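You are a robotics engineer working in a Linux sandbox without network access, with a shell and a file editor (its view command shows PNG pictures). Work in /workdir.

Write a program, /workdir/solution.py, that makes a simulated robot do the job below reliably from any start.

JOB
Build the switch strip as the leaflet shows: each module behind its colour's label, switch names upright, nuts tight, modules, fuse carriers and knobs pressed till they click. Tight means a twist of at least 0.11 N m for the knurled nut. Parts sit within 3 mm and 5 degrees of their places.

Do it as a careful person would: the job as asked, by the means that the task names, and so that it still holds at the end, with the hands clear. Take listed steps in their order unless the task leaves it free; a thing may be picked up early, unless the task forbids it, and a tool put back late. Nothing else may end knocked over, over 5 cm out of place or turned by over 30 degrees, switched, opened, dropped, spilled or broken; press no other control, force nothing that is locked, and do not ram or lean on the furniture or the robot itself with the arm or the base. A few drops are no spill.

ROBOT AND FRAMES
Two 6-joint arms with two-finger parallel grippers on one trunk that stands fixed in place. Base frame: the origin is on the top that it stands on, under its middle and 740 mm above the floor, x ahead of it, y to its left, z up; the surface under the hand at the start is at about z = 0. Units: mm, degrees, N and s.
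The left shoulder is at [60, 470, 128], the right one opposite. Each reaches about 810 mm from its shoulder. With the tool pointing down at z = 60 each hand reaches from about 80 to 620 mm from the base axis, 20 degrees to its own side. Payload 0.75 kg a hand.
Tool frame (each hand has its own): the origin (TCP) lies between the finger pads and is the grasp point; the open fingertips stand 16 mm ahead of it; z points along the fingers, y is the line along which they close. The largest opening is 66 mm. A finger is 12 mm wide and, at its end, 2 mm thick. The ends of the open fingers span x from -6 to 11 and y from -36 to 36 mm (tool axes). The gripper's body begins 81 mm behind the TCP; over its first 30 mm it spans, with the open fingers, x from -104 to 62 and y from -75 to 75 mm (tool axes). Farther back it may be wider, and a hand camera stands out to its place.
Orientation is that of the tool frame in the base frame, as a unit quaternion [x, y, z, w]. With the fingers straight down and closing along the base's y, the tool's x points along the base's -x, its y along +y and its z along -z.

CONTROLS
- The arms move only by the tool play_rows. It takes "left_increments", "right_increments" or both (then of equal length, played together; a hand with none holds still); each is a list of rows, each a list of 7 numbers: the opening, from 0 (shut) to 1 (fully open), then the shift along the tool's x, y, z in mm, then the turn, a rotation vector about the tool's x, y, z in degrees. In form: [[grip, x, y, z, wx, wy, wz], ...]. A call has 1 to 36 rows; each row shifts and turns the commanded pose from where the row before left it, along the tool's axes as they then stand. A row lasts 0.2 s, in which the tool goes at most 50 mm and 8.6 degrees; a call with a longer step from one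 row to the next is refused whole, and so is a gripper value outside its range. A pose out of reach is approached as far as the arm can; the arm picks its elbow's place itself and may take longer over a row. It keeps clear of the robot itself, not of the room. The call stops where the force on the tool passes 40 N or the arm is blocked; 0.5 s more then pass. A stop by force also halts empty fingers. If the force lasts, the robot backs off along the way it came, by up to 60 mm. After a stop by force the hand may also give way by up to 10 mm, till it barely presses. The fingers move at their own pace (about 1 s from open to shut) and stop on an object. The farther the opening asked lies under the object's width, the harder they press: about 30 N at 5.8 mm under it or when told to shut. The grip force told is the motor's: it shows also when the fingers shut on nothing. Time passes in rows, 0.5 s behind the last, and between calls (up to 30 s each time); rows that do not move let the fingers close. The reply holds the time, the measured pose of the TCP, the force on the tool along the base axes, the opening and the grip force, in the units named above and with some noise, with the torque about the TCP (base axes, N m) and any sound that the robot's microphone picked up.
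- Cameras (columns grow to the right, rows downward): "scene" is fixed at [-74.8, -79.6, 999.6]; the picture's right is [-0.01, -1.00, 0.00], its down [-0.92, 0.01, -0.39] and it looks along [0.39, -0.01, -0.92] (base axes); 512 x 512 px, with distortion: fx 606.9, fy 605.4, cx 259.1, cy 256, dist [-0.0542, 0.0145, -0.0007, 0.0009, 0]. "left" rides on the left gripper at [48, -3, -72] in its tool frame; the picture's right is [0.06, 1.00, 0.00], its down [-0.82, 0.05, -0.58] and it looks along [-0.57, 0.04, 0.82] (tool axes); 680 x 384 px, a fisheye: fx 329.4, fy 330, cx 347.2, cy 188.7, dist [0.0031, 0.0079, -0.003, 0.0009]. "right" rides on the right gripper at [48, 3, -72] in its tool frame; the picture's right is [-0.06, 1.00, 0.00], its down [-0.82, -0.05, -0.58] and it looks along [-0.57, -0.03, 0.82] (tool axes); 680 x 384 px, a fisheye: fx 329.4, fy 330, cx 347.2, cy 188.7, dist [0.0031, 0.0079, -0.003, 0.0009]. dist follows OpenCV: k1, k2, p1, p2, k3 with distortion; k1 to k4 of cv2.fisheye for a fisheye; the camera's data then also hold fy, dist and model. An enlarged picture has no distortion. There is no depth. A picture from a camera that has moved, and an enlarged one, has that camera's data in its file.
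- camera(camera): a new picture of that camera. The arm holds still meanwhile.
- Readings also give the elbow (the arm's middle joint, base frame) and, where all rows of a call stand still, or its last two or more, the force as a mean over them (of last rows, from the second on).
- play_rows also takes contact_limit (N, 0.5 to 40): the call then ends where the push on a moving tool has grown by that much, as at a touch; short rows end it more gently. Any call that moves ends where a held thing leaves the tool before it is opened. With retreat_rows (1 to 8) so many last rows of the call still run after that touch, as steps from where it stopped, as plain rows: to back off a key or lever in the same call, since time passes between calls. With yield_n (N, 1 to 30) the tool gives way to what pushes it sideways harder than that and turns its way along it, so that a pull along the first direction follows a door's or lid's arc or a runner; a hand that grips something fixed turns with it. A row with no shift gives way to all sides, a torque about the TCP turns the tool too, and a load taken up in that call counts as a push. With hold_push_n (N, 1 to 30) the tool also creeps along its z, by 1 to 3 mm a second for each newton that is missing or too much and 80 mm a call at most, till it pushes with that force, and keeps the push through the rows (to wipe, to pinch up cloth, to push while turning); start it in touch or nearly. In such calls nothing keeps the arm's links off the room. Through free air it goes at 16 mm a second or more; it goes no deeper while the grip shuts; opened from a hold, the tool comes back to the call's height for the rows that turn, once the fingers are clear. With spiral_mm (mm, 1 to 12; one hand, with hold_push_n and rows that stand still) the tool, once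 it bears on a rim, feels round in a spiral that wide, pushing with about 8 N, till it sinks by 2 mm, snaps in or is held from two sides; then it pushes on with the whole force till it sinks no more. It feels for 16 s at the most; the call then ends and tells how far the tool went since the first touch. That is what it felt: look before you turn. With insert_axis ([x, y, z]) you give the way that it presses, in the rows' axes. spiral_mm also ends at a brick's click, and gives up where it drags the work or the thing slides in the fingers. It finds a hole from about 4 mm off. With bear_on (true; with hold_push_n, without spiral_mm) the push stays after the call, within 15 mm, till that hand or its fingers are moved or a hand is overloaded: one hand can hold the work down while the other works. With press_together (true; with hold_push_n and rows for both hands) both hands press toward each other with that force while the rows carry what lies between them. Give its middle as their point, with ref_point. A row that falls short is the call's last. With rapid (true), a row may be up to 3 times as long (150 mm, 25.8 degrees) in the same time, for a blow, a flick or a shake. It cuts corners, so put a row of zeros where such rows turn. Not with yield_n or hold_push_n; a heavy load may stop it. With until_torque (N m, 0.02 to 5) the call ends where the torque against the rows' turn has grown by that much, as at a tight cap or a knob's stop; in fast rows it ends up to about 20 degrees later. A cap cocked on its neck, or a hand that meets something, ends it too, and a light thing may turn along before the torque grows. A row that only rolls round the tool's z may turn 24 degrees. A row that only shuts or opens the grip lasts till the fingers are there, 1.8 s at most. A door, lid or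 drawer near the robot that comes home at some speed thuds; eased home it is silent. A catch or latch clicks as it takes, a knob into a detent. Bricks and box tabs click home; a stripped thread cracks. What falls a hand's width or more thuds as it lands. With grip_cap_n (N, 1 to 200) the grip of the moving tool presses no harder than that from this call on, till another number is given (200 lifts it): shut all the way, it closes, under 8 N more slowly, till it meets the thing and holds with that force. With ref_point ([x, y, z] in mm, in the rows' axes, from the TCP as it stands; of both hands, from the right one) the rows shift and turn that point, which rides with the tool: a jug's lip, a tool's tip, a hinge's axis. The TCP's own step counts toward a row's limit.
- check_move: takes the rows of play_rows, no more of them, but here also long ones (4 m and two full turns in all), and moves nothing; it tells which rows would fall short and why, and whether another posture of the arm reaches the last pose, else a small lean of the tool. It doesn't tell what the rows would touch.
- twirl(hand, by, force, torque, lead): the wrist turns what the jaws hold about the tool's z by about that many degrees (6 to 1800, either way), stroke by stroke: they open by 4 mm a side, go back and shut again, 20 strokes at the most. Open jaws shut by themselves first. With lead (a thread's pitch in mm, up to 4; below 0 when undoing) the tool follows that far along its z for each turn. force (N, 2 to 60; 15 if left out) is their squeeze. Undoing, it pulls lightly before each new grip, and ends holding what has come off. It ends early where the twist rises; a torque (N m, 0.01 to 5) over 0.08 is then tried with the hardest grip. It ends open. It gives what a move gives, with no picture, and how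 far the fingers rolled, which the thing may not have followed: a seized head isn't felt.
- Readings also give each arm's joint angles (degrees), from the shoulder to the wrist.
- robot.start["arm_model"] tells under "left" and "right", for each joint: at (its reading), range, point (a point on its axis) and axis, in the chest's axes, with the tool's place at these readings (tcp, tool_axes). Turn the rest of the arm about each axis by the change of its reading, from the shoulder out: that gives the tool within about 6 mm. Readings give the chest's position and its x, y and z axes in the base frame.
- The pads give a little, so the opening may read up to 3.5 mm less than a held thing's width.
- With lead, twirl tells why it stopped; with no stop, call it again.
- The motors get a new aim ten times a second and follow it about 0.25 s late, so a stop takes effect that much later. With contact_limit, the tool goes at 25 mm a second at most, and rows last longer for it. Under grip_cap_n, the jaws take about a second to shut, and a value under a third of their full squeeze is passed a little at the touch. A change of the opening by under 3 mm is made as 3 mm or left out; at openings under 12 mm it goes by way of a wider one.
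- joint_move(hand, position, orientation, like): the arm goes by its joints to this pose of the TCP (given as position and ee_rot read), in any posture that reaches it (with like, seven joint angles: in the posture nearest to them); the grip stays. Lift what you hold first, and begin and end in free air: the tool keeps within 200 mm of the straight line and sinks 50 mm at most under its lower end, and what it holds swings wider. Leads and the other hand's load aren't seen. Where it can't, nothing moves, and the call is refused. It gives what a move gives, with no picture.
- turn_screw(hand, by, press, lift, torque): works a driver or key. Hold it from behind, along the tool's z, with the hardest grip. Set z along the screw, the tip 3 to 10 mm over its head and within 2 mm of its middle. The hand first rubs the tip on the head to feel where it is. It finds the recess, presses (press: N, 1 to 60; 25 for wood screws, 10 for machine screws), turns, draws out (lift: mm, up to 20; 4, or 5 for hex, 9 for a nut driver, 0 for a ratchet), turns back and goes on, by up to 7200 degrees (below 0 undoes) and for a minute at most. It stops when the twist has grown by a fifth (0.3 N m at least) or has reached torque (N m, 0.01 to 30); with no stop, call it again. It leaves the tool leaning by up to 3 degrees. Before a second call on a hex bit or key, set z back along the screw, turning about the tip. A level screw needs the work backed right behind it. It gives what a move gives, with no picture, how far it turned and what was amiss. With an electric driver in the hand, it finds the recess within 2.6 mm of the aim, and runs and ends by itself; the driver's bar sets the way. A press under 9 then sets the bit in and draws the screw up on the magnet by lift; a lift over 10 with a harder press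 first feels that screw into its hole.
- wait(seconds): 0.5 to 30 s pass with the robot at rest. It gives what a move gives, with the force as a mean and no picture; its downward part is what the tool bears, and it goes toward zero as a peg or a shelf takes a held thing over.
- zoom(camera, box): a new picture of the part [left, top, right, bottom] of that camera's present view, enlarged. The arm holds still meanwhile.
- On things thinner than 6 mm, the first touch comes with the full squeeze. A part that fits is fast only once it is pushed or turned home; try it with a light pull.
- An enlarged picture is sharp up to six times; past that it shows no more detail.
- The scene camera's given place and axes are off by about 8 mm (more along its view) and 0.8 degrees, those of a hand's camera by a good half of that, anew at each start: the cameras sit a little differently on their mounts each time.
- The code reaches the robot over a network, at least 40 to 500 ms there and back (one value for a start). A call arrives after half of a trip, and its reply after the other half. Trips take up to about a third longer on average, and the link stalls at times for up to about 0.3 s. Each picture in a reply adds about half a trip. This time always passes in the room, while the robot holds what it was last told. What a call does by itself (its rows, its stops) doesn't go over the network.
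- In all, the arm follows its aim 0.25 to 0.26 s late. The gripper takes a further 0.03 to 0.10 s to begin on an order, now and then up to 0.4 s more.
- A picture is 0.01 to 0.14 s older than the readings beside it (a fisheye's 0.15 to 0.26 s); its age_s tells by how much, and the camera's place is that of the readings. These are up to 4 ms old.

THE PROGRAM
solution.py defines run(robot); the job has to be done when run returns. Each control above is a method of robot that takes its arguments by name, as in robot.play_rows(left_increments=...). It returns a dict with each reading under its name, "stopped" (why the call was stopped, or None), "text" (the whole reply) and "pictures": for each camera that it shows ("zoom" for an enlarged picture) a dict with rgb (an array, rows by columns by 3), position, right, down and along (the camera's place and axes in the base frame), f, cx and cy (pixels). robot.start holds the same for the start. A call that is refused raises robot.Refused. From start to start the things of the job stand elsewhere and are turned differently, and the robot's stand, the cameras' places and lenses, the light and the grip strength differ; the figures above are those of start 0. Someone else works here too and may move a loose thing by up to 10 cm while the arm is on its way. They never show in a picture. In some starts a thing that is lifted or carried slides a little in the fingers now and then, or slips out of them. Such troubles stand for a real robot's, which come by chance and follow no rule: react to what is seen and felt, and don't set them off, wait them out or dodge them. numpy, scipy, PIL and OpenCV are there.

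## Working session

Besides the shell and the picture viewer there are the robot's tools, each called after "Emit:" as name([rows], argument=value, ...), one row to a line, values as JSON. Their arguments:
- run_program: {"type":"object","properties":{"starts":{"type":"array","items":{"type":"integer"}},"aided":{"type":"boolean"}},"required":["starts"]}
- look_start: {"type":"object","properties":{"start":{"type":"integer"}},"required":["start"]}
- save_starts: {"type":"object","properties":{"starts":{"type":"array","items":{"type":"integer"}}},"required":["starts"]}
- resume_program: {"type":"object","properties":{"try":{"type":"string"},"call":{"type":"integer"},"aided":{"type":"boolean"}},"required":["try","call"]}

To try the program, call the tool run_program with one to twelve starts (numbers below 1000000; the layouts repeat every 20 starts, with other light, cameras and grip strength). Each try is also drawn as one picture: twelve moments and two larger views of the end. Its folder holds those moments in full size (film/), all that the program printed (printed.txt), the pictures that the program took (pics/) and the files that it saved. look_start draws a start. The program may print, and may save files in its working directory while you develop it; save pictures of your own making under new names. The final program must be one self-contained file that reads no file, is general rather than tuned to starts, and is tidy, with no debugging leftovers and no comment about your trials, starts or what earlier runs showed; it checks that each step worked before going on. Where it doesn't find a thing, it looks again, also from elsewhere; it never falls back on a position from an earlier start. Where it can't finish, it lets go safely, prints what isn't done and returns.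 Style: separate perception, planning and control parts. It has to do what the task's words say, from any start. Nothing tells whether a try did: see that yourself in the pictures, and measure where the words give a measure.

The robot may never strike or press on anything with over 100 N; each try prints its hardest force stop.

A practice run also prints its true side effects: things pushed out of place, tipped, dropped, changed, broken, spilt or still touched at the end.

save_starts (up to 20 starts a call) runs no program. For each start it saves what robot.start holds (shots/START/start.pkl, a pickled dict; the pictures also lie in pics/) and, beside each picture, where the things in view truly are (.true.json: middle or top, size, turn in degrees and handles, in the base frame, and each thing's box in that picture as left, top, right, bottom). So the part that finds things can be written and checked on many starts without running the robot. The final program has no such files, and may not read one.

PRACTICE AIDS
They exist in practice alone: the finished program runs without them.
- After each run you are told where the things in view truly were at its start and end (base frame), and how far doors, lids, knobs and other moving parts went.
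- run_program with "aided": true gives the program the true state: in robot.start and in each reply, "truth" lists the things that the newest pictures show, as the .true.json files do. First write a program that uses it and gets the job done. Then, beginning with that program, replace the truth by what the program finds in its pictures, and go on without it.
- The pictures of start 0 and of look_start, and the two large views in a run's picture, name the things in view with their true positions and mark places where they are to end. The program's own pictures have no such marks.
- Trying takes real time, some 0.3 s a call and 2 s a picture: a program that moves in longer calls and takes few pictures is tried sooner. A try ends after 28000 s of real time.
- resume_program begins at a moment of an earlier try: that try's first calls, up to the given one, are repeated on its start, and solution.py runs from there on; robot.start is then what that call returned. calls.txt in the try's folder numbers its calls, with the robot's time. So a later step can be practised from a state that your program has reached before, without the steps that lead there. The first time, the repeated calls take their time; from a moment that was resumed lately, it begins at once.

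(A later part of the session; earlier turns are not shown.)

```bash
cd /workdir && cat src/a_geometry.py src/b_kit.py
```

```text
"""Builds the switch strip that the leaflet shows.

Each arm is first calibrated against the screwed-down frame. The hand cameras then find the parts by
matching solid models to the pictures, and every part goes through the same cycle: look, turn it upright
or pass it to the other arm if need be, grip, line up by sight, press home, check.

Sections: geometry, the kit, perception, the arm's model, planning, control, the job.
Units are mm, N and radians; a pose is a 4 x 4 matrix in the base frame unless its name says otherwise.
"""
import contextlib
import copy
import itertools
from dataclasses import dataclass, field

import cv2
import numpy as np
from scipy.optimize import linear_sum_assignment
from scipy.spatial import ConvexHull
from scipy.spatial.transform import Rotation

# ======================================================================================================
# Geometry
# ======================================================================================================

DEG = np.pi / 180
X, Y, Z = np.eye(3)
DOWN = np.diag([-1.0, 1.0, -1.0])


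def turn(vector):
    """Rotation matrix of a rotation vector, or a stack of them."""
    return Rotation.from_rotvec(vector).as_matrix()


def turn_vector(rotation):
    return Rotation.from_matrix(rotation).as_rotvec()


def about(axis, degrees):
    return turn(np.multiply.outer(degrees, axis) * DEG)


def pose(rotation=np.eye(3), position=(0, 0, 0)):
    rotation, position = np.asarray(rotation), np.asarray(position)
    result = np.zeros(np.broadcast_shapes(rotation.shape[:-2], position.shape[:-1]) + (4, 4))
    result[..., :3, :3], result[..., :3, 3], result[..., 3, 3] = rotation, position, 1
    return result


def shift(x=0.0, y=0.0, z=0.0):
    return pose(position=(x, y, z))


def inverse(frame):
    return pose(frame[:3, :3].T, -frame[:3, :3].T @ frame[:3, 3])


HALF_TURN = pose(about(Z, 180))


def upright(frame):
    return frame[2, 2] > 0.9


def apply(frame, points):
    return np.asarray(points) @ np.swapaxes(frame[..., :3, :3], -1, -2) + (
        frame[:3, 3] if frame.ndim == 2 else frame[..., None, :3, 3])


def offset(frame, other):
    """Shift and turn (six numbers, in the axes of frame) that lead from frame to other."""
    step = inverse(frame) @ other
    return np.r_[step[:3, 3], turn_vector(step[:3, :3])]


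def nudge(frame, step):
    return frame @ pose(turn(step[3:]), step[:3])


def between(start, end, count):
    """Poses at even steps on the straight way from start (left out) to end."""
    share = np.arange(1, count + 1)[:, None] / count
    swing = turn_vector(end[:3, :3] @ start[:3, :3].T)
    return pose(turn(share * swing) @ start[:3, :3], start[:3, 3] + share * (end[:3, 3] - start[:3, 3]))


def heading(frame):
    """Direction of the frame's x axis seen from above, in degrees."""
    return np.arctan2(frame[1, 0], frame[0, 0]) / DEG


def norm(vectors):
    return np.linalg.norm(vectors, axis=-1)


def block(width, length, bottom, top, x=0.0, y=0.0):
    return np.array([[x + i * width / 2, y + j * length / 2, z]
                     for i in (-1, 1) for j in (-1, 1) for z in (bottom, top)])


def rings(*levels, sides=24):
    """Corners of a body of revolution given as (radius, height) pairs."""
    angle = np.arange(sides) * 2 * np.pi / sides
    return np.vstack([np.c_[r * np.cos(angle), r * np.sin(angle), np.full(sides, z)] for r, z in levels])


class Solid:
    """A convex body, less some convex hollows that do not overlap each other."""

    def __init__(self, corners, hollows=(), crease=50):
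        self.corners = np.array(corners, float)
        self.hollows = list(hollows)
        hull = ConvexHull(self.corners)
        normals = hull.equations[:, :3]
        self.planes = np.unique(hull.equations.round(6), axis=0)
        self.edges = []
        for face, (triangle, neighbours) in enumerate(zip(hull.simplices, hull.neighbors)):
            for k, other in enumerate(neighbours):
                flatness = normals[face] @ normals[other]
                if face < other and flatness < 1 - 1e-6:
                    a, b = self.corners[np.delete(triangle, k)]
                    self.edges.append((a, b, normals[face], normals[other], flatness < np.cos(crease * DEG)))
        self.ends = np.array([edge[:2] for edge in self.edges])

    def placed(self, frame):
        """The solid, without its hollows, carried to a pose."""
        moved = copy.copy(self)
        moved.corners, moved.ends, moved.hollows = apply(frame, self.corners), apply(frame, self.ends), []
        moved.planes = self.planes @ inverse(frame)
        return moved

    def grown(self, margin):
        """The solid with its corners pushed outward along each axis."""
        return Solid(self.corners + margin * np.sign(self.corners - self.corners.mean(0)))

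    def span(self, eye, rays):
        slope = rays @ self.planes[:, :3].T
        slope = np.where(np.abs(slope) < 1e-9, 1e-9, slope)
        reach = -(self.planes[:, :3] @ eye + self.planes[:, 3]) / slope
        return np.where(slope < 0, reach, -np.inf).max(1), np.where(slope > 0, reach, np.inf).min(1)

    def crossed(self, eye, rays):
        """Share of each ray from the eye that runs through material."""
        near, far = self.span(eye, rays)
        near, far = np.maximum(near, 0), np.minimum(far, 1)
        share = np.maximum(far - near, 0)
        if share.any():
            for hollow in self.hollows:
                first, last = hollow.span(eye, rays)
                share -= np.maximum(np.minimum(far, last) - np.maximum(near, first), 0)
        return share


def skin(corners, spacing):
    """Points strewn over the surface of the convex body with these corners."""
    points = []
    for triangle in corners[ConvexHull(corners).simplices]:
        count = int(norm(triangle - np.roll(triangle, 1, 0)).max() / spacing) + 1
        shares = np.array([(i, j, count - i - j) for i in range(count + 1) for j in range(count + 1 - i)])
        points.append(shares @ triangle / count)
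    points = np.vstack(points)
    return np.vstack([corners, points[np.unique((points / spacing).round(), axis=0, return_index=True)[1]]])


class Shape:
    """Solids with points strewn along those of their edges that a picture can show."""

    def __init__(self, solids, spacing=1.5, shows=None, markings=()):
        self.solids, self.spacing = solids, spacing
        self.corners = np.vstack([solid.corners for solid in solids])
        self.low, self.high = self.corners.min(0), self.corners.max(0)
        bodies = solids + [hollow for solid in solids for hollow in solid.hollows] + list(markings)
        samples = []
        for a, b, left, right, crease in (edge for body in bodies for edge in body.edges):
            count = max(1, round(norm(b - a) / spacing))
            for share in (np.arange(count) + 0.5) / count:
                point = a + (b - a) * share
                if shows is None or shows(point):
                    samples.append((point, (b - a) / norm(b - a), left, right, crease))
        self.points, self.tangents, self.left, self.right, self.crease = map(np.array, zip(*samples))

    def hides(self, eye, points):
        rays = points - eye
        least = 0.15 / norm(rays)
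        return np.any([solid.crossed(eye, rays) > least for solid in self.solids], axis=0)

    def seen_from(self, eye):
        """Indices of the points that lie on a visible crease or outline."""
        sight = eye - self.points
        outline = ((sight * self.left).sum(1) > 0) != ((sight * self.right).sum(1) > 0)
        index = np.flatnonzero(self.crease | outline)
        return index[~self.hides(eye, self.points[index])]


# ======================================================================================================
# The kit
# ======================================================================================================

POCKETS = (-130, -84, -56, -28, 0, 28, 56, 84, 130)
LEAFLET_COLOURS = ("black", "red", "yellow", "orange", "white", "brown", "blue", "green", "teal")
FRAME_TOP, POCKET_FLOOR, MODULE_TOP, FASCIA_TOP = 30.0, 8.0, 40.0, 43.0


def frame_shape():
    pockets = [Solid(block(24.6, 40.6, POCKET_FLOOR, FRAME_TOP, x)) for x in POCKETS]
    contacts = [Solid(block(12, 4, POCKET_FLOOR, POCKET_FLOOR + 0.15, x, y)) for x in POCKETS for y in (-11, 11)]
    return Shape([Solid(block(304, 56, 0, FRAME_TOP), pockets)], 3.0, markings=contacts,
                 shows=lambda p: p[2] > FRAME_TOP - 0.01 or abs(p[2] - POCKET_FLOOR - 0.15) < 0.01)


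def fascia_shape():
    windows = [Solid(block(18.6, 30.6, 10, 13, x)) for x in POCKETS[1:-1]]
    holes = [Solid(block(10.8, 10.8, 10, 13, x)) for x in (POCKETS[0], POCKETS[-1])]
    return Shape([Solid(block(304, 56, 0, 13), windows + holes + [Solid(block(298, 50, 0, 10))])], 3.0,
                 shows=lambda p: p[2] > 12.99)


def chamfered(width, length, height, chamfer):
    return Solid(np.r_[block(width, length, 1.2 * chamfer, height),
                       block(width - 2 * chamfer, length - 2 * chamfer, 0, 0)])


def wall_probes(width, length, z):
    """Points with outward normals on the four walls of a block."""
    shares = (-0.3, -0.1, 0.1, 0.3)
    return ([(side * width / 2, share * length, z, side, 0, 0) for side in (-1, 1) for share in shares]
            + [(share * width, side * length / 2, z, 0, side, 0) for side in (-1, 1) for share in shares])


def top_probes(xs, ys, z):
    return [(x, y, z, 0, 0, 1) for x in xs for y in ys]


class Kind:
    """A sort of part, standing upright on its origin. All sorts look the same after a half turn about z.

    size is that of the body, which the fingers grip: at the height `collar` to fit it, at `waist` to move it.
    fingertips is the opening with which they press on its top.
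    paint lists points (with normals) that show the part's own colour, casing those that are always white.
    """

    def __init__(self, name, size, shape, collar, waist, colours=(), paint=(), casing=(),
                 is_round=False, flat_top=True, fingertips=12.0):
        self.name, self.size, self.shape = name, np.array(size, float), shape
        self.collar, self.waist, self.fingertips = collar, waist, fingertips
        self.colours, self.is_round = colours, is_round
        self.paint, self.casing = (np.array(probes, float).reshape(-1, 6) for probes in (paint, casing))
        self.rests = [np.eye(3), about(Y, 90)] + [about(X, 90)] * (not is_round) + [about(Y, 180)] * flat_top
        self.hull = Solid(shape.corners)
        self.skin = skin(shape.corners[ConvexHull(shape.corners).vertices], 9)

    def middle(self, frame):
        return apply(frame, Z * self.size[2] / 2)

    def resting(self, rotation):
        """The part's pose when it lies turned like that with the middle of its body over the origin."""
        centred = pose(rotation) @ shift(z=-self.size[2] / 2)
        return shift(z=-apply(centred, self.shape.corners)[:, 2].min()) @ centred


def module(name, colours, tops, paint, casing=wall_probes(23.7, 39.7, 12) + wall_probes(23.7, 39.7, 24), **more):
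    shape = Shape([chamfered(23.7, 39.7, 31.85, 1.3), *tops])
    return Kind(name, (24, 40, 32), shape, 25, 21, colours, paint, casing, fingertips=33.5, **more)


FRAME = frame_shape()
LEAFLET = Shape([Solid([(x, y, z) for x in (-210, 210) for y, z in ((0, 0), (130, 267), (230, 0))])], 4.0,
                shows=lambda p: p[1] < 100)
BEZEL, BEZEL_WALLS = block(17.7, 29.7, 31.85, 35.85), wall_probes(17.7, 29.7, 34.3)
BEZEL_PAINT = BEZEL_WALLS + top_probes((-7.4, 7.4), (-12, -8, 8, 12), 35.85)
SWITCH = module("switch", ("red", "yellow", "blue", "green"), [Solid(BEZEL), Solid(block(14.5, 26.2, 35.85, 39.2))],
                BEZEL_WALLS + wall_probes(14.5, 26.2, 37) + top_probes((-5, 0, 5), (-11, -2, 2, 11), 39.2))
LAMP = module("pilot lamp", ("white",), [Solid(BEZEL), Solid(rings((6, 35.85), (6, 38.2), (3.6, 40.6)))],
              BEZEL_PAINT, flat_top=False)
HOLDER = module("fuse holder", ("orange", "brown"), [Solid(BEZEL, [Solid(block(11.6, 23.6, 32.2, 35.85))])],
                BEZEL_PAINT)
DIMMER = module("dimmer", ("black", "teal"), [Solid(rings((5, 31.85), (5, 45))), Solid(rings((3, 45), (3, 58.7)))],
                wall_probes(23.7, 39.7, 16) + top_probes((-8, 8), (-16, -10, 10, 16), 31.85), (), flat_top=False)
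CARRIER = Kind("fuse carrier", (11, 23, 27.5), Shape([chamfered(10.8, 22.8, 27.4, 0.9)], 1.0), 21, 19,
               ("orange", "brown"), wall_probes(10.8, 22.8, 14) + top_probes((-3, 0, 3), (-9, -7, 7, 9), 27.4))
NUT = Kind("nut", (22.4, 22.4, 10),
           Shape([Solid(rings((11.2, 0), (11.2, 10)), [Solid(rings((5.4, 0), (5.4, 10)))])], 1.0), 3.5, 4.5,
           ("steel",), top_probes((-6, 6), (-6, 6), 10), is_round=True, flat_top=False)
KNOB = Kind("knob", (26.8, 26.8, 18),
            Shape([Solid(rings((13.4, 0), (13.4, 17), (12, 18), sides=36), crease=25)], 2.0,
                  shows=lambda p: abs(p[2] - 17) > 0.01), 7, 9,
            ("brass",), top_probes((-6, 0, 6), (-6, 0, 6), 18), is_round=True)
FASCIA = Kind("fascia", (304, 56, 13), fascia_shape(), 4, 4, ("brass",))
SMALL_KINDS = (SWITCH, LAMP, HOLDER, DIMMER, CARRIER, NUT, KNOB)

# Hue (degrees), chroma and greyness of each colour in linear light, with the table top as bright as 1.
PALETTE = {"red": (1, 1.5, 0.2), "orange": (13, 1.37, 0.25), "brown": (16, 0.53, 0.2), "yellow": (37, 1.4, 0.3),
           "green": (134, 0.76, 0.25), "teal": (187, 0.75, 0.13), "blue": (228, 1.35, 0.22),
           "black": (225, 0.03, 0.11), "white": (40, 0.15, 1.7), "steel": (220, 0.1, 1.6), "brass": (38, 1.05, 0.85)}
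FRAME_TINT = np.array([0.91, 1.0, 1.13])


@dataclass(eq=False)
class Seat:
    """The place of one part on the strip, and the stages of its way in as heights above that place."""
    kind: Kind
    colour: str
    x: float
    z: float
    clear: float      # above this it touches nothing
    entry: float      # here it meets the rim of its close fit
    lodged: float     # below this it is in, and may be let go
    filled: bool = False

    @property
    def place(self):
        return shift(self.x, 0, self.z)

    def __str__(self):
        return f"{self.colour} {self.kind.name} at {self.x:+.0f} mm"


def leaflet_steps(pocket_of):
    """The seats, grouped by the leaflet's steps. pocket_of tells where each colour's label is."""
    def seats(kinds, *heights, colours=None):
        return [Seat(kind, kind.colours[0] if colours else colour, pocket_of[colour], *heights)
                for kind in kinds for colour in colours or kind.colours]

    in_pocket = POCKET_FLOOR, 22, 22, 16
    return [seats([SWITCH], *in_pocket), seats([LAMP, HOLDER], *in_pocket), seats([DIMMER], *in_pocket),
            [Seat(FASCIA, "brass", 0, FRAME_TOP, 27, 13, 1.5)],
            seats([CARRIER], 27.5, 16.5, 16.5, 11.5) + seats([NUT], FASCIA_TOP, 24, 8, 8, colours=DIMMER.colours),
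            seats([KNOB], 53.5, 13.5, 13.5, 10, colours=DIMMER.colours)]


# The fingers touch only along the edge of their tips; PINCH is the middle between these edges.
PINCH = shift(3.5, 0, 15.8)


def finger(side, opening, margin=0.0):
    """The two convex pieces of the finger on the tool's +y or -y side."""
    def section(z, x_low, x_high, inner, outer):
        return [(x, side * (opening / 2 + y), z) for x in (x_low - margin, x_high + margin)
                for y in (inner - margin, outer + margin)]
    waist = section(-20, -14.5, 15.5, 3.5, 18)
    return [Solid(section(15.8 + margin, -1.5, 8.5, 0, 1.5) + waist),
            Solid(waist + section(-35, -20, 24, 4, 42) + section(-81, -36, 24, 4, 42))]
```

```bash
cd /workdir && cat src/c_perception.py
```

```text
# ======================================================================================================
# Perception
# ======================================================================================================

NEAREST = 10.0


def camera_pose(picture):
    axes = np.array([picture["right"], picture["down"], picture["along"]]).T
    return pose(Rotation.from_matrix(axes).as_matrix(), picture["position"])


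def grain_of(image, blur):
    """Direction of a picture's edges, as the cosine and sine of twice its angle, spread by blur."""
    gx, gy = cv2.Sobel(image, -1, 1, 0, scale=1 / 8), cv2.Sobel(image, -1, 0, 1, scale=1 / 8)
    xx, yy, xy = (gx * gx).sum(2), (gy * gy).sum(2), (gx * gy).sum(2)
    return cv2.GaussianBlur(np.dstack([xx - yy, 2 * xy]) / (xx + yy + 50)[..., None], (0, 0), blur)


@dataclass
class Match:
    """A shape fitted to a picture."""
    seen: np.ndarray          # its pose in the camera's frame
    support: float = 0.0      # share of its visible edge points that lie on an edge of the picture
    count: int = 0            # number of those points
    information: np.ndarray = field(default_factory=lambda: np.eye(6) * 1e-6)

    @property
    def merit(self):
        return (self.support - 0.4) * self.count


class View:
    """An enlarged (pinhole) picture, the true pose of its camera and the solids known to be in the way."""

    def __init__(self, picture, camera, blockers=(), white=np.ones(3)):
        self.camera = camera
        self.focal = picture["f"]
        self.centre = np.array([picture["cx"], picture["cy"]]) - 0.5
        rgb = picture["rgb"].astype(np.float32)
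        self.image = cv2.GaussianBlur(rgb, (0, 0), 1.0)
        self.linear = cv2.GaussianBlur((rgb / 255) ** 2.2, (0, 0), 1.0)
        self.size = np.array(rgb.shape[1::-1])
        self.blocked = np.zeros(rgb.shape[:2], np.uint8)
        self.tint = white
        self.block(blockers)

    def block(self, solids):
        for solid in solids:
            cv2.fillConvexPoly(self.blocked, self.silhouette(solid).round().astype(np.int32), 1)
        self.white = self.tint * np.median(np.append(self.linear[..., 1][self.blocked == 0], 0.4))
        self._grains = {}

    def pixels(self, points):
        """Picture coordinates of points given in the camera's frame."""
        return self.focal * points[..., :2] / np.maximum(points[..., 2:], 1e-3) + self.centre

    def on_plane(self, pixels, height):
        """Where the lines of sight through pixels meet the level plane at a height."""
        pixels = np.asarray(pixels, float)
        rays = np.concatenate([(pixels - self.centre) / self.focal, np.ones(pixels.shape[:-1] + (1,))], -1)
        rays = rays @ self.camera[:3, :3].T
        eye = self.camera[:3, 3]
        return eye + rays * (height - eye[2]) / np.minimum(rays[..., 2:], -1e-3)

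    @staticmethod
    def sample(image, pixels):
        flat = pixels.reshape(-1, pixels.shape[-2], 2).astype(np.float32)
        values = cv2.remap(image, flat, None, cv2.INTER_LINEAR)
        return values.reshape(pixels.shape[:-1] + image.shape[2:])

    def silhouette(self, solid):
        """Outline in the picture of a solid given in the base frame."""
        ends = apply(inverse(self.camera), solid.ends)
        ends = ends[(ends[..., 2] > NEAREST).any(1)]
        if len(ends) == 0:
            return np.full((1, 2), -1, np.float32)
        way = ends[:, ::-1] - ends
        ends = ends + way * (np.maximum(NEAREST - ends[..., 2:], 0) / np.maximum(way[..., 2:], 1e-9))
        return cv2.convexHull(self.pixels(ends.reshape(-1, 3)).astype(np.float32))[:, 0]

    def shows(self, points, border=4):
        """Which points (camera frame) lie in the picture and clear of the blockers."""
        pixels = self.pixels(points)
        free = (pixels > border).all(1) & (pixels < self.size - 1 - border).all(1) & (points[:, 2] > NEAREST)
        columns, rows = pixels[free].round().astype(int).T
        free[free] = self.blocked[rows, columns] == 0
        return free

    def footprint(self):
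        """Corners of the stretch of table that the picture shows from not too flat an angle."""
        corners = self.on_plane(self.size * np.array([(0, 0), (0, 1), (1, 0), (1, 1)]), 0)[:, :2]
        eye, radius = self.camera[:2, 3], 0.9 * self.camera[2, 3]
        return np.maximum(corners.min(0), eye - radius), np.minimum(corners.max(0), eye + radius)

    def edge_points(self, shape, seen):
        """The shape's visible edge points: their indices, pixels and the edges' normals in the picture."""
        index = shape.seen_from(inverse(seen)[:3, 3])
        index = index[self.shows(apply(seen, shape.points[index]))]
        points = apply(seen, shape.points[index])
        pixels = self.pixels(points)
        along = self.pixels(points + 0.1 * shape.tangents[index] @ seen[:3, :3].T) - pixels
        broadside = norm(along) > 0.02 * self.focal / points[:, 2]
        along = along[broadside] / norm(along[broadside])[:, None]
        return index[broadside], pixels[broadside], along[:, ::-1] * (-1, 1)

    def _slopes(self, image, pixels, normals, steps):
        line = pixels[:, None] + normals[:, None] * steps[..., None]
        side = normals[:, None, ::-1] * (1.5, -1.5)
        profile = sum(self.sample(image, line + k * side) for k in (-1, 0, 1))
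        return norm(profile[:, 2:] - profile[:, :-2]) / 6

    def nearest_edges(self, pixels, normals, reach):
        """Distance along each normal to the likeliest edge within reach, and that edge's strength."""
        def summit(a, b, c):
            return np.clip(0.5 * (a - c) / np.minimum(a - 2 * b + c, -1e-6), -1, 1)

        steps = np.arange(-reach - 2, reach + 3)
        slope = self._slopes(self.image, pixels, normals, steps)
        inner, steps = slope[:, 1:-1], steps[2:-2]
        merit = np.where((inner >= slope[:, :-2]) & (inner > slope[:, 2:]), np.minimum(inner, 12 + 0.1 * inner), 0)
        merit = merit * np.exp(-0.5 * (steps / (0.6 * reach)) ** 2)
        rows, best = np.arange(len(pixels)), merit.argmax(1)
        distance = steps[best] + summit(*(slope[rows, best + k] for k in range(3)))
        if reach <= 3:
            # A lens blurs light, not pixel values: only in linear light does an edge keep its place.
            fine = self._slopes(self.linear, pixels, normals, distance[:, None] + np.arange(-2, 3))
            distance = distance + summit(*np.log(fine + 1e-6).T)
        return distance, np.where(merit.max(1) > 0, inner[rows, best], 0)

    def fit(self, shape, seen, spread, reaches=(10, 7, 5, 3, 2, 2), prior=None):
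        """Draws a shape onto the picture's edges. spread: how far (mm, degrees; along and about the shape's
        axes) it is expected to lie from prior, which is where it starts unless given."""
        prior = seen if prior is None else prior
        stiffness = (np.asarray(spread, float) * (1, 1, 1, DEG, DEG, DEG)) ** -2
        for reach in reaches:
            index, pixels, normals = self.edge_points(shape, seen)
            if len(index) < 12:
                return Match(seen)
            distance, strength = self.nearest_edges(pixels, normals, reach)
            targets, own = pixels + normals * distance[:, None], shape.points[index]
            trust = np.clip((strength - 1.5) / 6, 0, 1)
            for tolerance in (0.5, 0.3, 0.2):
                points = apply(seen, own)
                misses = ((targets - self.pixels(points)) * normals).sum(1)
                pull = np.c_[normals, -(normals * points[:, :2]).sum(1) / points[:, 2]] * self.focal / points[:, 2:]
                pull = pull @ seen[:3, :3]
                jacobian = np.c_[pull, np.cross(own, pull)]
                weights = trust / (1 + (misses / (reach * tolerance)) ** 2) ** 2 * 4 / reach ** 2
                information = jacobian.T @ (jacobian * weights[:, None])
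                gradient = jacobian.T @ (weights * misses) + stiffness * offset(seen, prior)
                seen = nudge(seen, np.linalg.solve(information + np.diag(stiffness), gradient))
        support = (trust * np.exp(-0.5 * (misses / np.maximum(0.9, 0.25 * self.focal / points[:, 2])) ** 2)).mean()
        return Match(seen, float(support), len(index), information + np.eye(6) * 1e-6)

    def grain(self, blur):
        if blur not in self._grains:
            self._grains[blur] = grain_of(self.image, blur) * (self.blocked == 0)[..., None]
        return self._grains[blur]

    def colours(self, shape, seen, probes):
        """Colours, as if lit from above, at those probes (points with normals) of a shape that are in view."""
        eye = inverse(seen)[:3, 3]
        sight = eye - probes[:, :3]
        probes = probes[(sight * probes[:, 3:]).sum(1) > 0.3 * norm(sight)]
        probes = probes[~shape.hides(eye, probes[:, :3]) & self.shows(apply(seen, probes[:, :3]))]
        if len(probes) == 0:
            return np.zeros((0, 3))
        light = 0.47 + 0.53 * np.maximum(probes[:, 3:] @ (self.camera @ seen)[2, :3], 0)
        return self.sample(self.linear, self.pixels(apply(seen, probes[:, :3]))) / self.white / light[:, None]

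    def scan(self, shape, seen, trials, blur, most=200):
        """How well the edges that the shape shows at pose seen line up with the picture's at each trial."""
        index = shape.seen_from(inverse(seen)[:3, 3])
        index = index[np.linspace(0, len(index) - 1, min(most, len(index))).astype(int)]
        own, tangents = shape.points[index].astype(np.float32), shape.tangents[index].astype(np.float32)
        scores = []
        for first in range(0, len(trials), 2000):
            batch = trials[first:first + 2000].astype(np.float32)
            points = apply(batch, own)
            along = tangents @ np.swapaxes(batch[:, :3, :3], 1, 2)
            u = along[..., 0] * points[..., 2] - points[..., 0] * along[..., 2]
            v = along[..., 1] * points[..., 2] - points[..., 1] * along[..., 2]
            grain = self.sample(self.grain(blur), self.pixels(points))
            agreement = (grain[..., 0] * (v * v - u * u) - grain[..., 1] * 2 * u * v) / (u * u + v * v + 1e-9)
            scores.append(agreement.mean(1))
        return np.concatenate(scores)


def best_apart(scores, places, count):
    """Indices of the best scores whose places (scaled) lie at least 1 apart."""
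    scores, chosen = scores.copy(), []
    while len(chosen) < count and scores.max() > -np.inf:
        chosen.append(scores.argmax())
        scores[norm(places - places[chosen[-1]]) < 1] = -np.inf
    return chosen


def find_long_part(views, shape, xs, ys, headings, spread, tries=12):
    """Searches the table for a long thing whose features repeat. Gives the view that shows it best, and the fit."""
    places = np.array(list(itertools.product(xs, ys, headings)), float)
    trials = pose(about(Z, places[:, 2]), places * (1, 1, 0))
    scores = np.array([view.scan(shape, inverse(view.camera) @ trials[len(trials) // 2],
                                 inverse(view.camera) @ trials, 3.5, 200 // len(views) + 40) for view in views])
    fits = []
    for k in best_apart(scores.sum(0), places / (10, 10, 5), tries):
        view = views[scores[:, k].argmax()]
        fits.append((view, view.fit(shape, inverse(view.camera) @ trials[k], spread, (12, 10, 8, 5, 3, 2))))
    view, best = max(fits, key=lambda fit: fit[1].merit)
    return view, view.fit(shape, best.seen, spread, (6, 5, 4, 3, 3, 2, 2))


class Outline:
    """The rectangle or circle that the top of a resting body shows, and the kinds that rest like that."""

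    PIXEL = 1.25

    def __init__(self, width, length, height, is_round):
        self.height, self.rests, self.stencils = height, [], []
        if is_round:
            angle = np.arange(60) * 6 * DEG
            normals = np.c_[np.cos(angle), np.sin(angle)]
            points = normals * width / 2
        else:
            sides = [(side * width / 2, y, 1, 0) for side in (-1, 1) for y in np.arange(1 - length / 2, length / 2)]
            ends = [(x, side * length / 2, 0, 1) for side in (-1, 1) for x in np.arange(1 - width / 2, width / 2)]
            points, normals = np.hsplit(np.array(sides + ends), 2)
        self.girth, self.rim = len(points), np.c_[points[::4], np.full(len(points[::4]), height)]
        self.headings = np.arange(0, 1 if is_round else 180, 10)
        half = int(norm(points).max() / self.PIXEL) + 1
        for rotation in about(Z, self.headings)[:, :2, :2]:
            column, row = (np.round(points @ rotation.T / self.PIXEL).astype(int) + half).T
            u, v = rotation @ normals.T
            stencil = np.zeros((2, 2 * half + 1, 2 * half + 1), np.float32)
            np.add.at(stencil, (slice(None), row, column), np.array([u * u - v * v, 2 * u * v]) / len(points))
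            self.stencils.append(stencil)

    def peaks(self, view):
        """Scores and level poses of the places where a picture shows this outline."""
        xs, ys = (np.arange(a, b, self.PIXEL) for a, b in zip(*view.footprint()))
        grid = np.stack([*np.meshgrid(xs, ys), np.full((len(ys), len(xs)), self.height)], -1)
        pixels = view.pixels(apply(inverse(view.camera), grid)).astype(np.float32)
        fineness = self.PIXEL * view.focal / (view.camera[2, 3] - self.height)
        image = cv2.GaussianBlur(view.image, (0, 0), max(0.35 * fineness, 0.1))
        grain = grain_of(cv2.remap(image, pixels, None, cv2.INTER_LINEAR, borderMode=cv2.BORDER_REPLICATE), 1.0)
        grain *= view.shows(apply(inverse(view.camera), grid).reshape(-1, 3)).reshape(len(ys), len(xs), 1)
        layers = cv2.split(grain)
        scores = np.array([sum(cv2.filter2D(layer, -1, part) for layer, part in zip(layers, stencil))
                           for stencil in self.stencils])
        best = scores.max(0)
        summits = (best > 0.36) & (best >= cv2.dilate(best, np.ones((5, 5))))
        return [(best[row, column], pose(about(Z, self.headings[scores[:, row, column].argmax()]),
                                         (xs[column], ys[row], 0))) for row, column in np.argwhere(summits)]


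def outlines():
    found = {}
    for kind, rotation in ((kind, rotation) for kind in SMALL_KINDS for rotation in kind.rests):
        rest = kind.resting(rotation)
        width, length, depth = np.abs(rotation) @ kind.size
        standing = abs(rotation[2, 2]) > 0.5
        height = apply(rest, Z * kind.size[2] / 2)[2] + (depth / 2 if standing or not kind.is_round else 0)
        if kind.is_round and standing:
            corners = apply(rest, kind.shape.corners)
            width = length = 2 * norm(corners[corners[:, 2] > height - 0.1, :2]).max()
        key = (round(width), round(length), kind.is_round and standing)
        if key not in found:
            found[key] = Outline(width, length, height, key[2])
        found[key].rests += [(kind, pose(about(Z, half_turn)) @ rest) for half_turn in ((0,) if standing else (0, 180))]
    return list(found.values())


OUTLINES = outlines()
ON_TABLE = (3, 3, 0.4, 0.5, 0.5, 6)


def colour_misfit(colours, name):
    """How unlike a named colour some samples are: about 1 if they are of that colour, 9 at the most."""
    if len(colours) == 0:
        return 2.5
    hue, chroma, grey = PALETTE[name]
    red, green, blue = colours.T
    hues, greys = np.arctan2(np.sqrt(3) * (green - blue), 2 * red - green - blue) / DEG, colours.min(1)
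    chromas = colours.max(1) - greys
    hue_error = ((hues - hue + 180) % 360 - 180) / (3 + 0.6 / np.maximum(np.minimum(chromas, chroma) - 0.15, 1e-3) ** 2)
    floor = 0.15 + 0.25 * grey
    misfit = (hue_error ** 2 + (np.log((chromas + floor) / (chroma + floor)) / 0.35) ** 2
              + (np.log((greys + 0.3) / (grey + 0.3)) / 0.45) ** 2)
    return (np.minimum(misfit, 9).sum() + 2.5) / (len(colours) + 1)


@dataclass(eq=False)
class Reading:
    """One way to read a thing in a picture."""
    kind: Kind
    pose: np.ndarray
    support: float = 1.0
    scores: dict = field(default_factory=dict)    # for each colour: how well the picture bears this reading out

    @property
    def middle(self):
        return self.kind.middle(self.pose)

    @property
    def score(self):
        return max(self.scores.values())


def lettering(view, seen, xs, ys, z):
    """A patch of a part's top as a picture in which white lettering stands out."""
    xs, ys = np.meshgrid(xs, ys)
    return view.sample(view.image, view.pixels(apply(seen, np.stack([xs, ys, np.full_like(xs, z)], -1)))).min(2)


def name_side(view, seen):
    """Above 0 if the name on a switch's rocker lies on its -y half."""
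    def strokes(side):
        patch = lettering(view, seen, np.arange(-5.2, 5.3, 0.4), side * np.arange(4, 10.6, 0.5), 39.2)
        return np.abs(patch[:, 2:] - patch[:, :-2]).mean() + np.abs(patch[2:] - patch[:-2]).mean() + 0.3
    return np.log(strokes(-1) / strokes(1))


def rating_on(view, seen):
    """How plainly a carrier's top bears a rating, and a number above 0 if that reads upright.

    A rating ends in an A, which leaves the upper right corner of the lettering emptier than the lower left.
    """
    xs, ys = np.arange(-4.8, 4.81, 0.15), np.arange(-3, 3.01, 0.15)
    patch = lettering(view, seen, xs, ys, 27.4)
    ground, white = np.percentile(patch, (35, 95))
    ink = np.clip((patch - ground) / (white - ground + 1) - 0.4, 0, None) + 1e-9
    spans = [np.interp((0.02, 0.98), profile.cumsum() / profile.sum(), axis)
             for profile, axis in ((ink.sum(0), xs), (ink.sum(1), ys))]
    u, v = np.meshgrid(*((axis - span.mean()) for axis, span in zip((xs, ys), spans)))
    corners = [np.exp(-((side * u - np.ptp(spans[0]) / 2) ** 2 / 0.6 + (side * v - np.ptp(spans[1]) / 3) ** 2 / 1.0))
               for side in (-1, 1)]
    return white - ground, np.log(((ink * corners[0]).sum() + 1) / ((ink * corners[1]).sum() + 1))


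def read_thing(view, kind, guess, reaches):
    """Fits a kind to the picture, starting from a pose at rest, and weighs its edges and colours."""
    spread = np.r_[np.abs(guess[:3, :3].T) @ ON_TABLE[:3], np.abs(guess[:3, :3].T) @ ON_TABLE[3:]]
    match = view.fit(kind.shape, inverse(view.camera) @ guess, spread, reaches)
    paint, casing = (view.colours(kind.shape, match.seen, probes) for probes in (kind.paint, kind.casing))
    edges = match.merit * kind.shape.spacing
    place, reading_way = view.camera @ match.seen, 1
    sight = inverse(match.seen)[:3, 3] - kind.size * Z
    if kind is SWITCH and upright(place):
        reading_way = name_side(view, match.seen)
    elif kind is CARRIER and sight[2] > 0.3 * norm(sight):
        plainness, reading_way = rating_on(view, match.seen)
        edges += np.clip(plainness - 25, -15, 15)
    # Parts seldom stand on their heads, and a knob looks much the same either way up.
    edges -= 25 * (place[2, 2] < -0.9)
    scores = {}
    for colour in kind.colours:
        own = colour_misfit(paint, colour)
        body = colour_misfit(casing, "white") if len(kind.casing) else own
        scores[colour] = edges + 8 * (3 - own) + 8 * (3 - body)
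    return Reading(kind, place if reading_way > 0 else place @ HALF_TURN, match.support, scores)


def find_things(view):
    """The things that a picture shows on the table, each as its readings, the best one first."""
    peaks = [(score, outline, place) for outline in OUTLINES for score, place in outline.peaks(view)]
    back, candidates = inverse(view.camera), []
    for _, outline, place in sorted(peaks, key=lambda peak: (0.2 - peak[0]) * peak[1].girth ** 0.5):
        middle = apply(place, Z * outline.height / 2)
        if any(found[0].support > 0.7 and found[0].score > 1.2 * outline.girth
               and norm(found[0].middle - middle) < max(found[0].kind.size) / 2 for found in candidates):
            continue
        if view.shows(apply(back @ place, outline.rim)).mean() < 0.7 or not view.shows(apply(back, middle[None])):
            continue
        reach = int(np.clip(2.5 * view.focal / apply(back, middle)[2], 4, 12))
        readings = []
        for kind, rest in outline.rests:
            readings.append(read_thing(view, kind, place @ rest, (reach, reach // 2 + 1, 3, 2)))
            if readings[0].support < 0.25:
                break
        candidates.append(sorted(readings, key=lambda reading: -reading.score))
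    things = []
    for readings in sorted(candidates, key=lambda readings: -readings[0].score):
        best = readings[0]
        if best.support > 0.45 and best.score > 25 and not any(covers(view, other[0], best) for other in things):
            things.append(readings)
    return things


def covers(view, reading, other):
    """Whether two readings claim the same part of a picture."""
    def hull(one):
        pixels = view.pixels(apply(inverse(view.camera) @ one.pose, one.kind.shape.corners))
        return cv2.convexHull(pixels.astype(np.float32))
    hulls = hull(reading), hull(other)
    return cv2.intersectConvexConvex(*hulls)[0] > 0.4 * min(map(cv2.contourArea, hulls))


def white_of(view, strip):
    """What white looks like to a camera, judged by the frame's grey top."""
    probes = np.array(top_probes(np.arange(-140, 141, 10), (-24.5, 24.5), FRAME_TOP))
    grey = np.median(view.colours(FRAME, inverse(view.camera) @ strip, probes) * view.white, 0)
    return grey / grey[1] / FRAME_TINT


def read_labels(views, strip):
    """The pocket behind each colour's label. Where a label is hidden or unclear the leaflet decides."""
    misfits = 2.0 - 2.0 * np.eye(len(POCKETS))
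    for column, x in enumerate(POCKETS):
        probes = np.array([(x + dx, -28.1, 23, 0, -1, 0) for dx in (-8, -3, 3, 8)])
        samples = np.vstack([view.colours(FRAME, inverse(view.camera) @ strip, probes) for view in views])
        misfits[:, column] += [colour_misfit(samples, colour) for colour in LEAFLET_COLOURS]
    return {LEAFLET_COLOURS[row]: POCKETS[column] for row, column in zip(*linear_sum_assignment(misfits))}


def relocate(view, kind, place, reach=10):
    """Reads a thing anew that is expected to rest within reach of a pose."""
    steps = np.arange(-reach, reach + 0.1)
    moves = np.array(list(itertools.product(steps, steps, (0,) if kind.is_round else (-6, -3, 0, 3, 6))))
    trials = pose(about(Z, moves[:, 2]) @ place[:3, :3], place[:3, 3] + moves * (1, 1, 0))
    back = inverse(view.camera)
    scores = view.scan(kind.shape, back @ place, back @ trials, 3)
    best = max((read_thing(view, kind, trials[k], (10, 7, 5, 3, 2, 2))
                for k in best_apart(scores, moves / (3, 3, 9), 3)), key=lambda reading: reading.support)
    if best.pose[:3, 1] @ place[:3, 1] < 0:
        best.pose = best.pose @ HALF_TURN
    return best


def find_held(view, kind, tool, held):
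    """Fits a part that the fingers hold, expected at pose held in the tool frame."""
    moves = np.array(list(itertools.product(np.arange(-4, 4.1, 0.5), (-0.7, 0, 0.7), np.arange(-3, 4.6, 0.75),
                                            (-3, 0, 3))))
    back = inverse(view.camera) @ tool
    trials = back @ PINCH @ pose(about(Y, moves[:, 3]), moves[:, :3]) @ inverse(PINCH) @ held
    scores = view.scan(kind.shape, back @ held, trials, 2.5)
    return max((view.fit(kind.shape, trials[k], (2, 2, 2, 3, 3, 3), (8, 6, 4, 3, 2, 2))
                for k in best_apart(scores, moves / (1, 1, 1.5, 3), 4)), key=lambda match: match.support)


@dataclass(eq=False)
class Thing:
    """A loose thing on the table: the ways to read it, the best first, and whether that is from a close look."""
    readings: list
    checked: bool = False

    @property
    def middle(self):
        return self.readings[0].middle

    def read_as(self, seat):
        return next((one for one in self.readings if one.kind is seat.kind and seat.colour in one.scores), None)


class World:
    """What is known of the table."""

    STRIP = (Solid(block(304, 56, 0, FRAME_TOP)), Solid(block(346, 24, 0, 8)))
    ROBOT = (Solid(rings((60, 0), (60, 30), (30, 60), (30, 900), sides=8)),
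             *(Solid(rings((115, 0), (115, 20), (70, 130), sides=8) + (60, y, 0)) for y in (-470, 470)))
    SAME_PLACE = 22

    def __init__(self):
        self.strip = self.leaflet = None
        self.things, self.seats = [], []

    def fixtures(self):
        """The strip with the parts that are in it, and the robot's post and feet."""
        fitted = [solid.placed(self.strip @ seat.place) for seat in self.seats if seat.filled
                  for solid in seat.kind.shape.solids]
        return [solid.placed(self.strip) for solid in self.STRIP] + fitted + list(self.ROBOT)

    def blockers(self, fascia=True):
        """The large things, whose edges are not to be taken for those of small parts."""
        large = self.fixtures() + [solid.placed(self.leaflet) for solid in LEAFLET.solids if self.leaflet is not None]
        large += [FASCIA.hull.placed(thing.readings[0].pose) for thing in self.things
                  if fascia and thing.readings[0].kind is FASCIA]
        return [solid.grown(1.5) for solid in large]

    def near(self, point, small=True):
        things = [thing for thing in self.things if (thing.readings[0].kind is not FASCIA) == small]
        nearest = min(things, key=lambda thing: norm(thing.middle - point), default=None)
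        return nearest if nearest and norm(nearest.middle - point) < self.SAME_PLACE else None

    def absorb(self, found):
        """Takes in what a picture shows. What a close look has told is kept."""
        for readings in found:
            known = self.near(readings[0].middle)
            if known is None:
                self.things.append(Thing(readings))
            elif not known.checked and readings[0].score > known.readings[0].score:
                known.readings = readings

    def review(self, view):
        """Forgets the small things that a picture ought to show but does not, and takes in the others."""
        found = find_things(view)
        for thing in list(self.things):
            kind, place = thing.readings[0].kind, thing.readings[0].pose
            if kind is FASCIA or any(norm(readings[0].middle - thing.middle) < 8 for readings in found):
                continue
            in_view = view.shows(apply(inverse(view.camera) @ place, kind.skin)).mean() > 0.9
            if in_view and relocate(view, kind, place, 4).support < 0.45:
                self.things.remove(thing)
        self.absorb(found)

    def thing_for(self, seat):
        """The thing that goes to a seat when all are shared out among the empty seats, or None."""
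        def doubt(thing, empty):
            reading, best = thing.read_as(empty), thing.readings[0]
            if reading is None:
                return 1000
            return best.score - reading.scores[empty.colour] + 40 * max(0.85 - best.support, 0)

        empties = [other for other in self.seats if not other.filled]
        doubts = [[doubt(thing, empty) for thing in self.things] + [45] * len(empties) for empty in empties]
        chosen = linear_sum_assignment(doubts)[1][empties.index(seat)]
        return self.things[chosen] if chosen < len(self.things) else None
```

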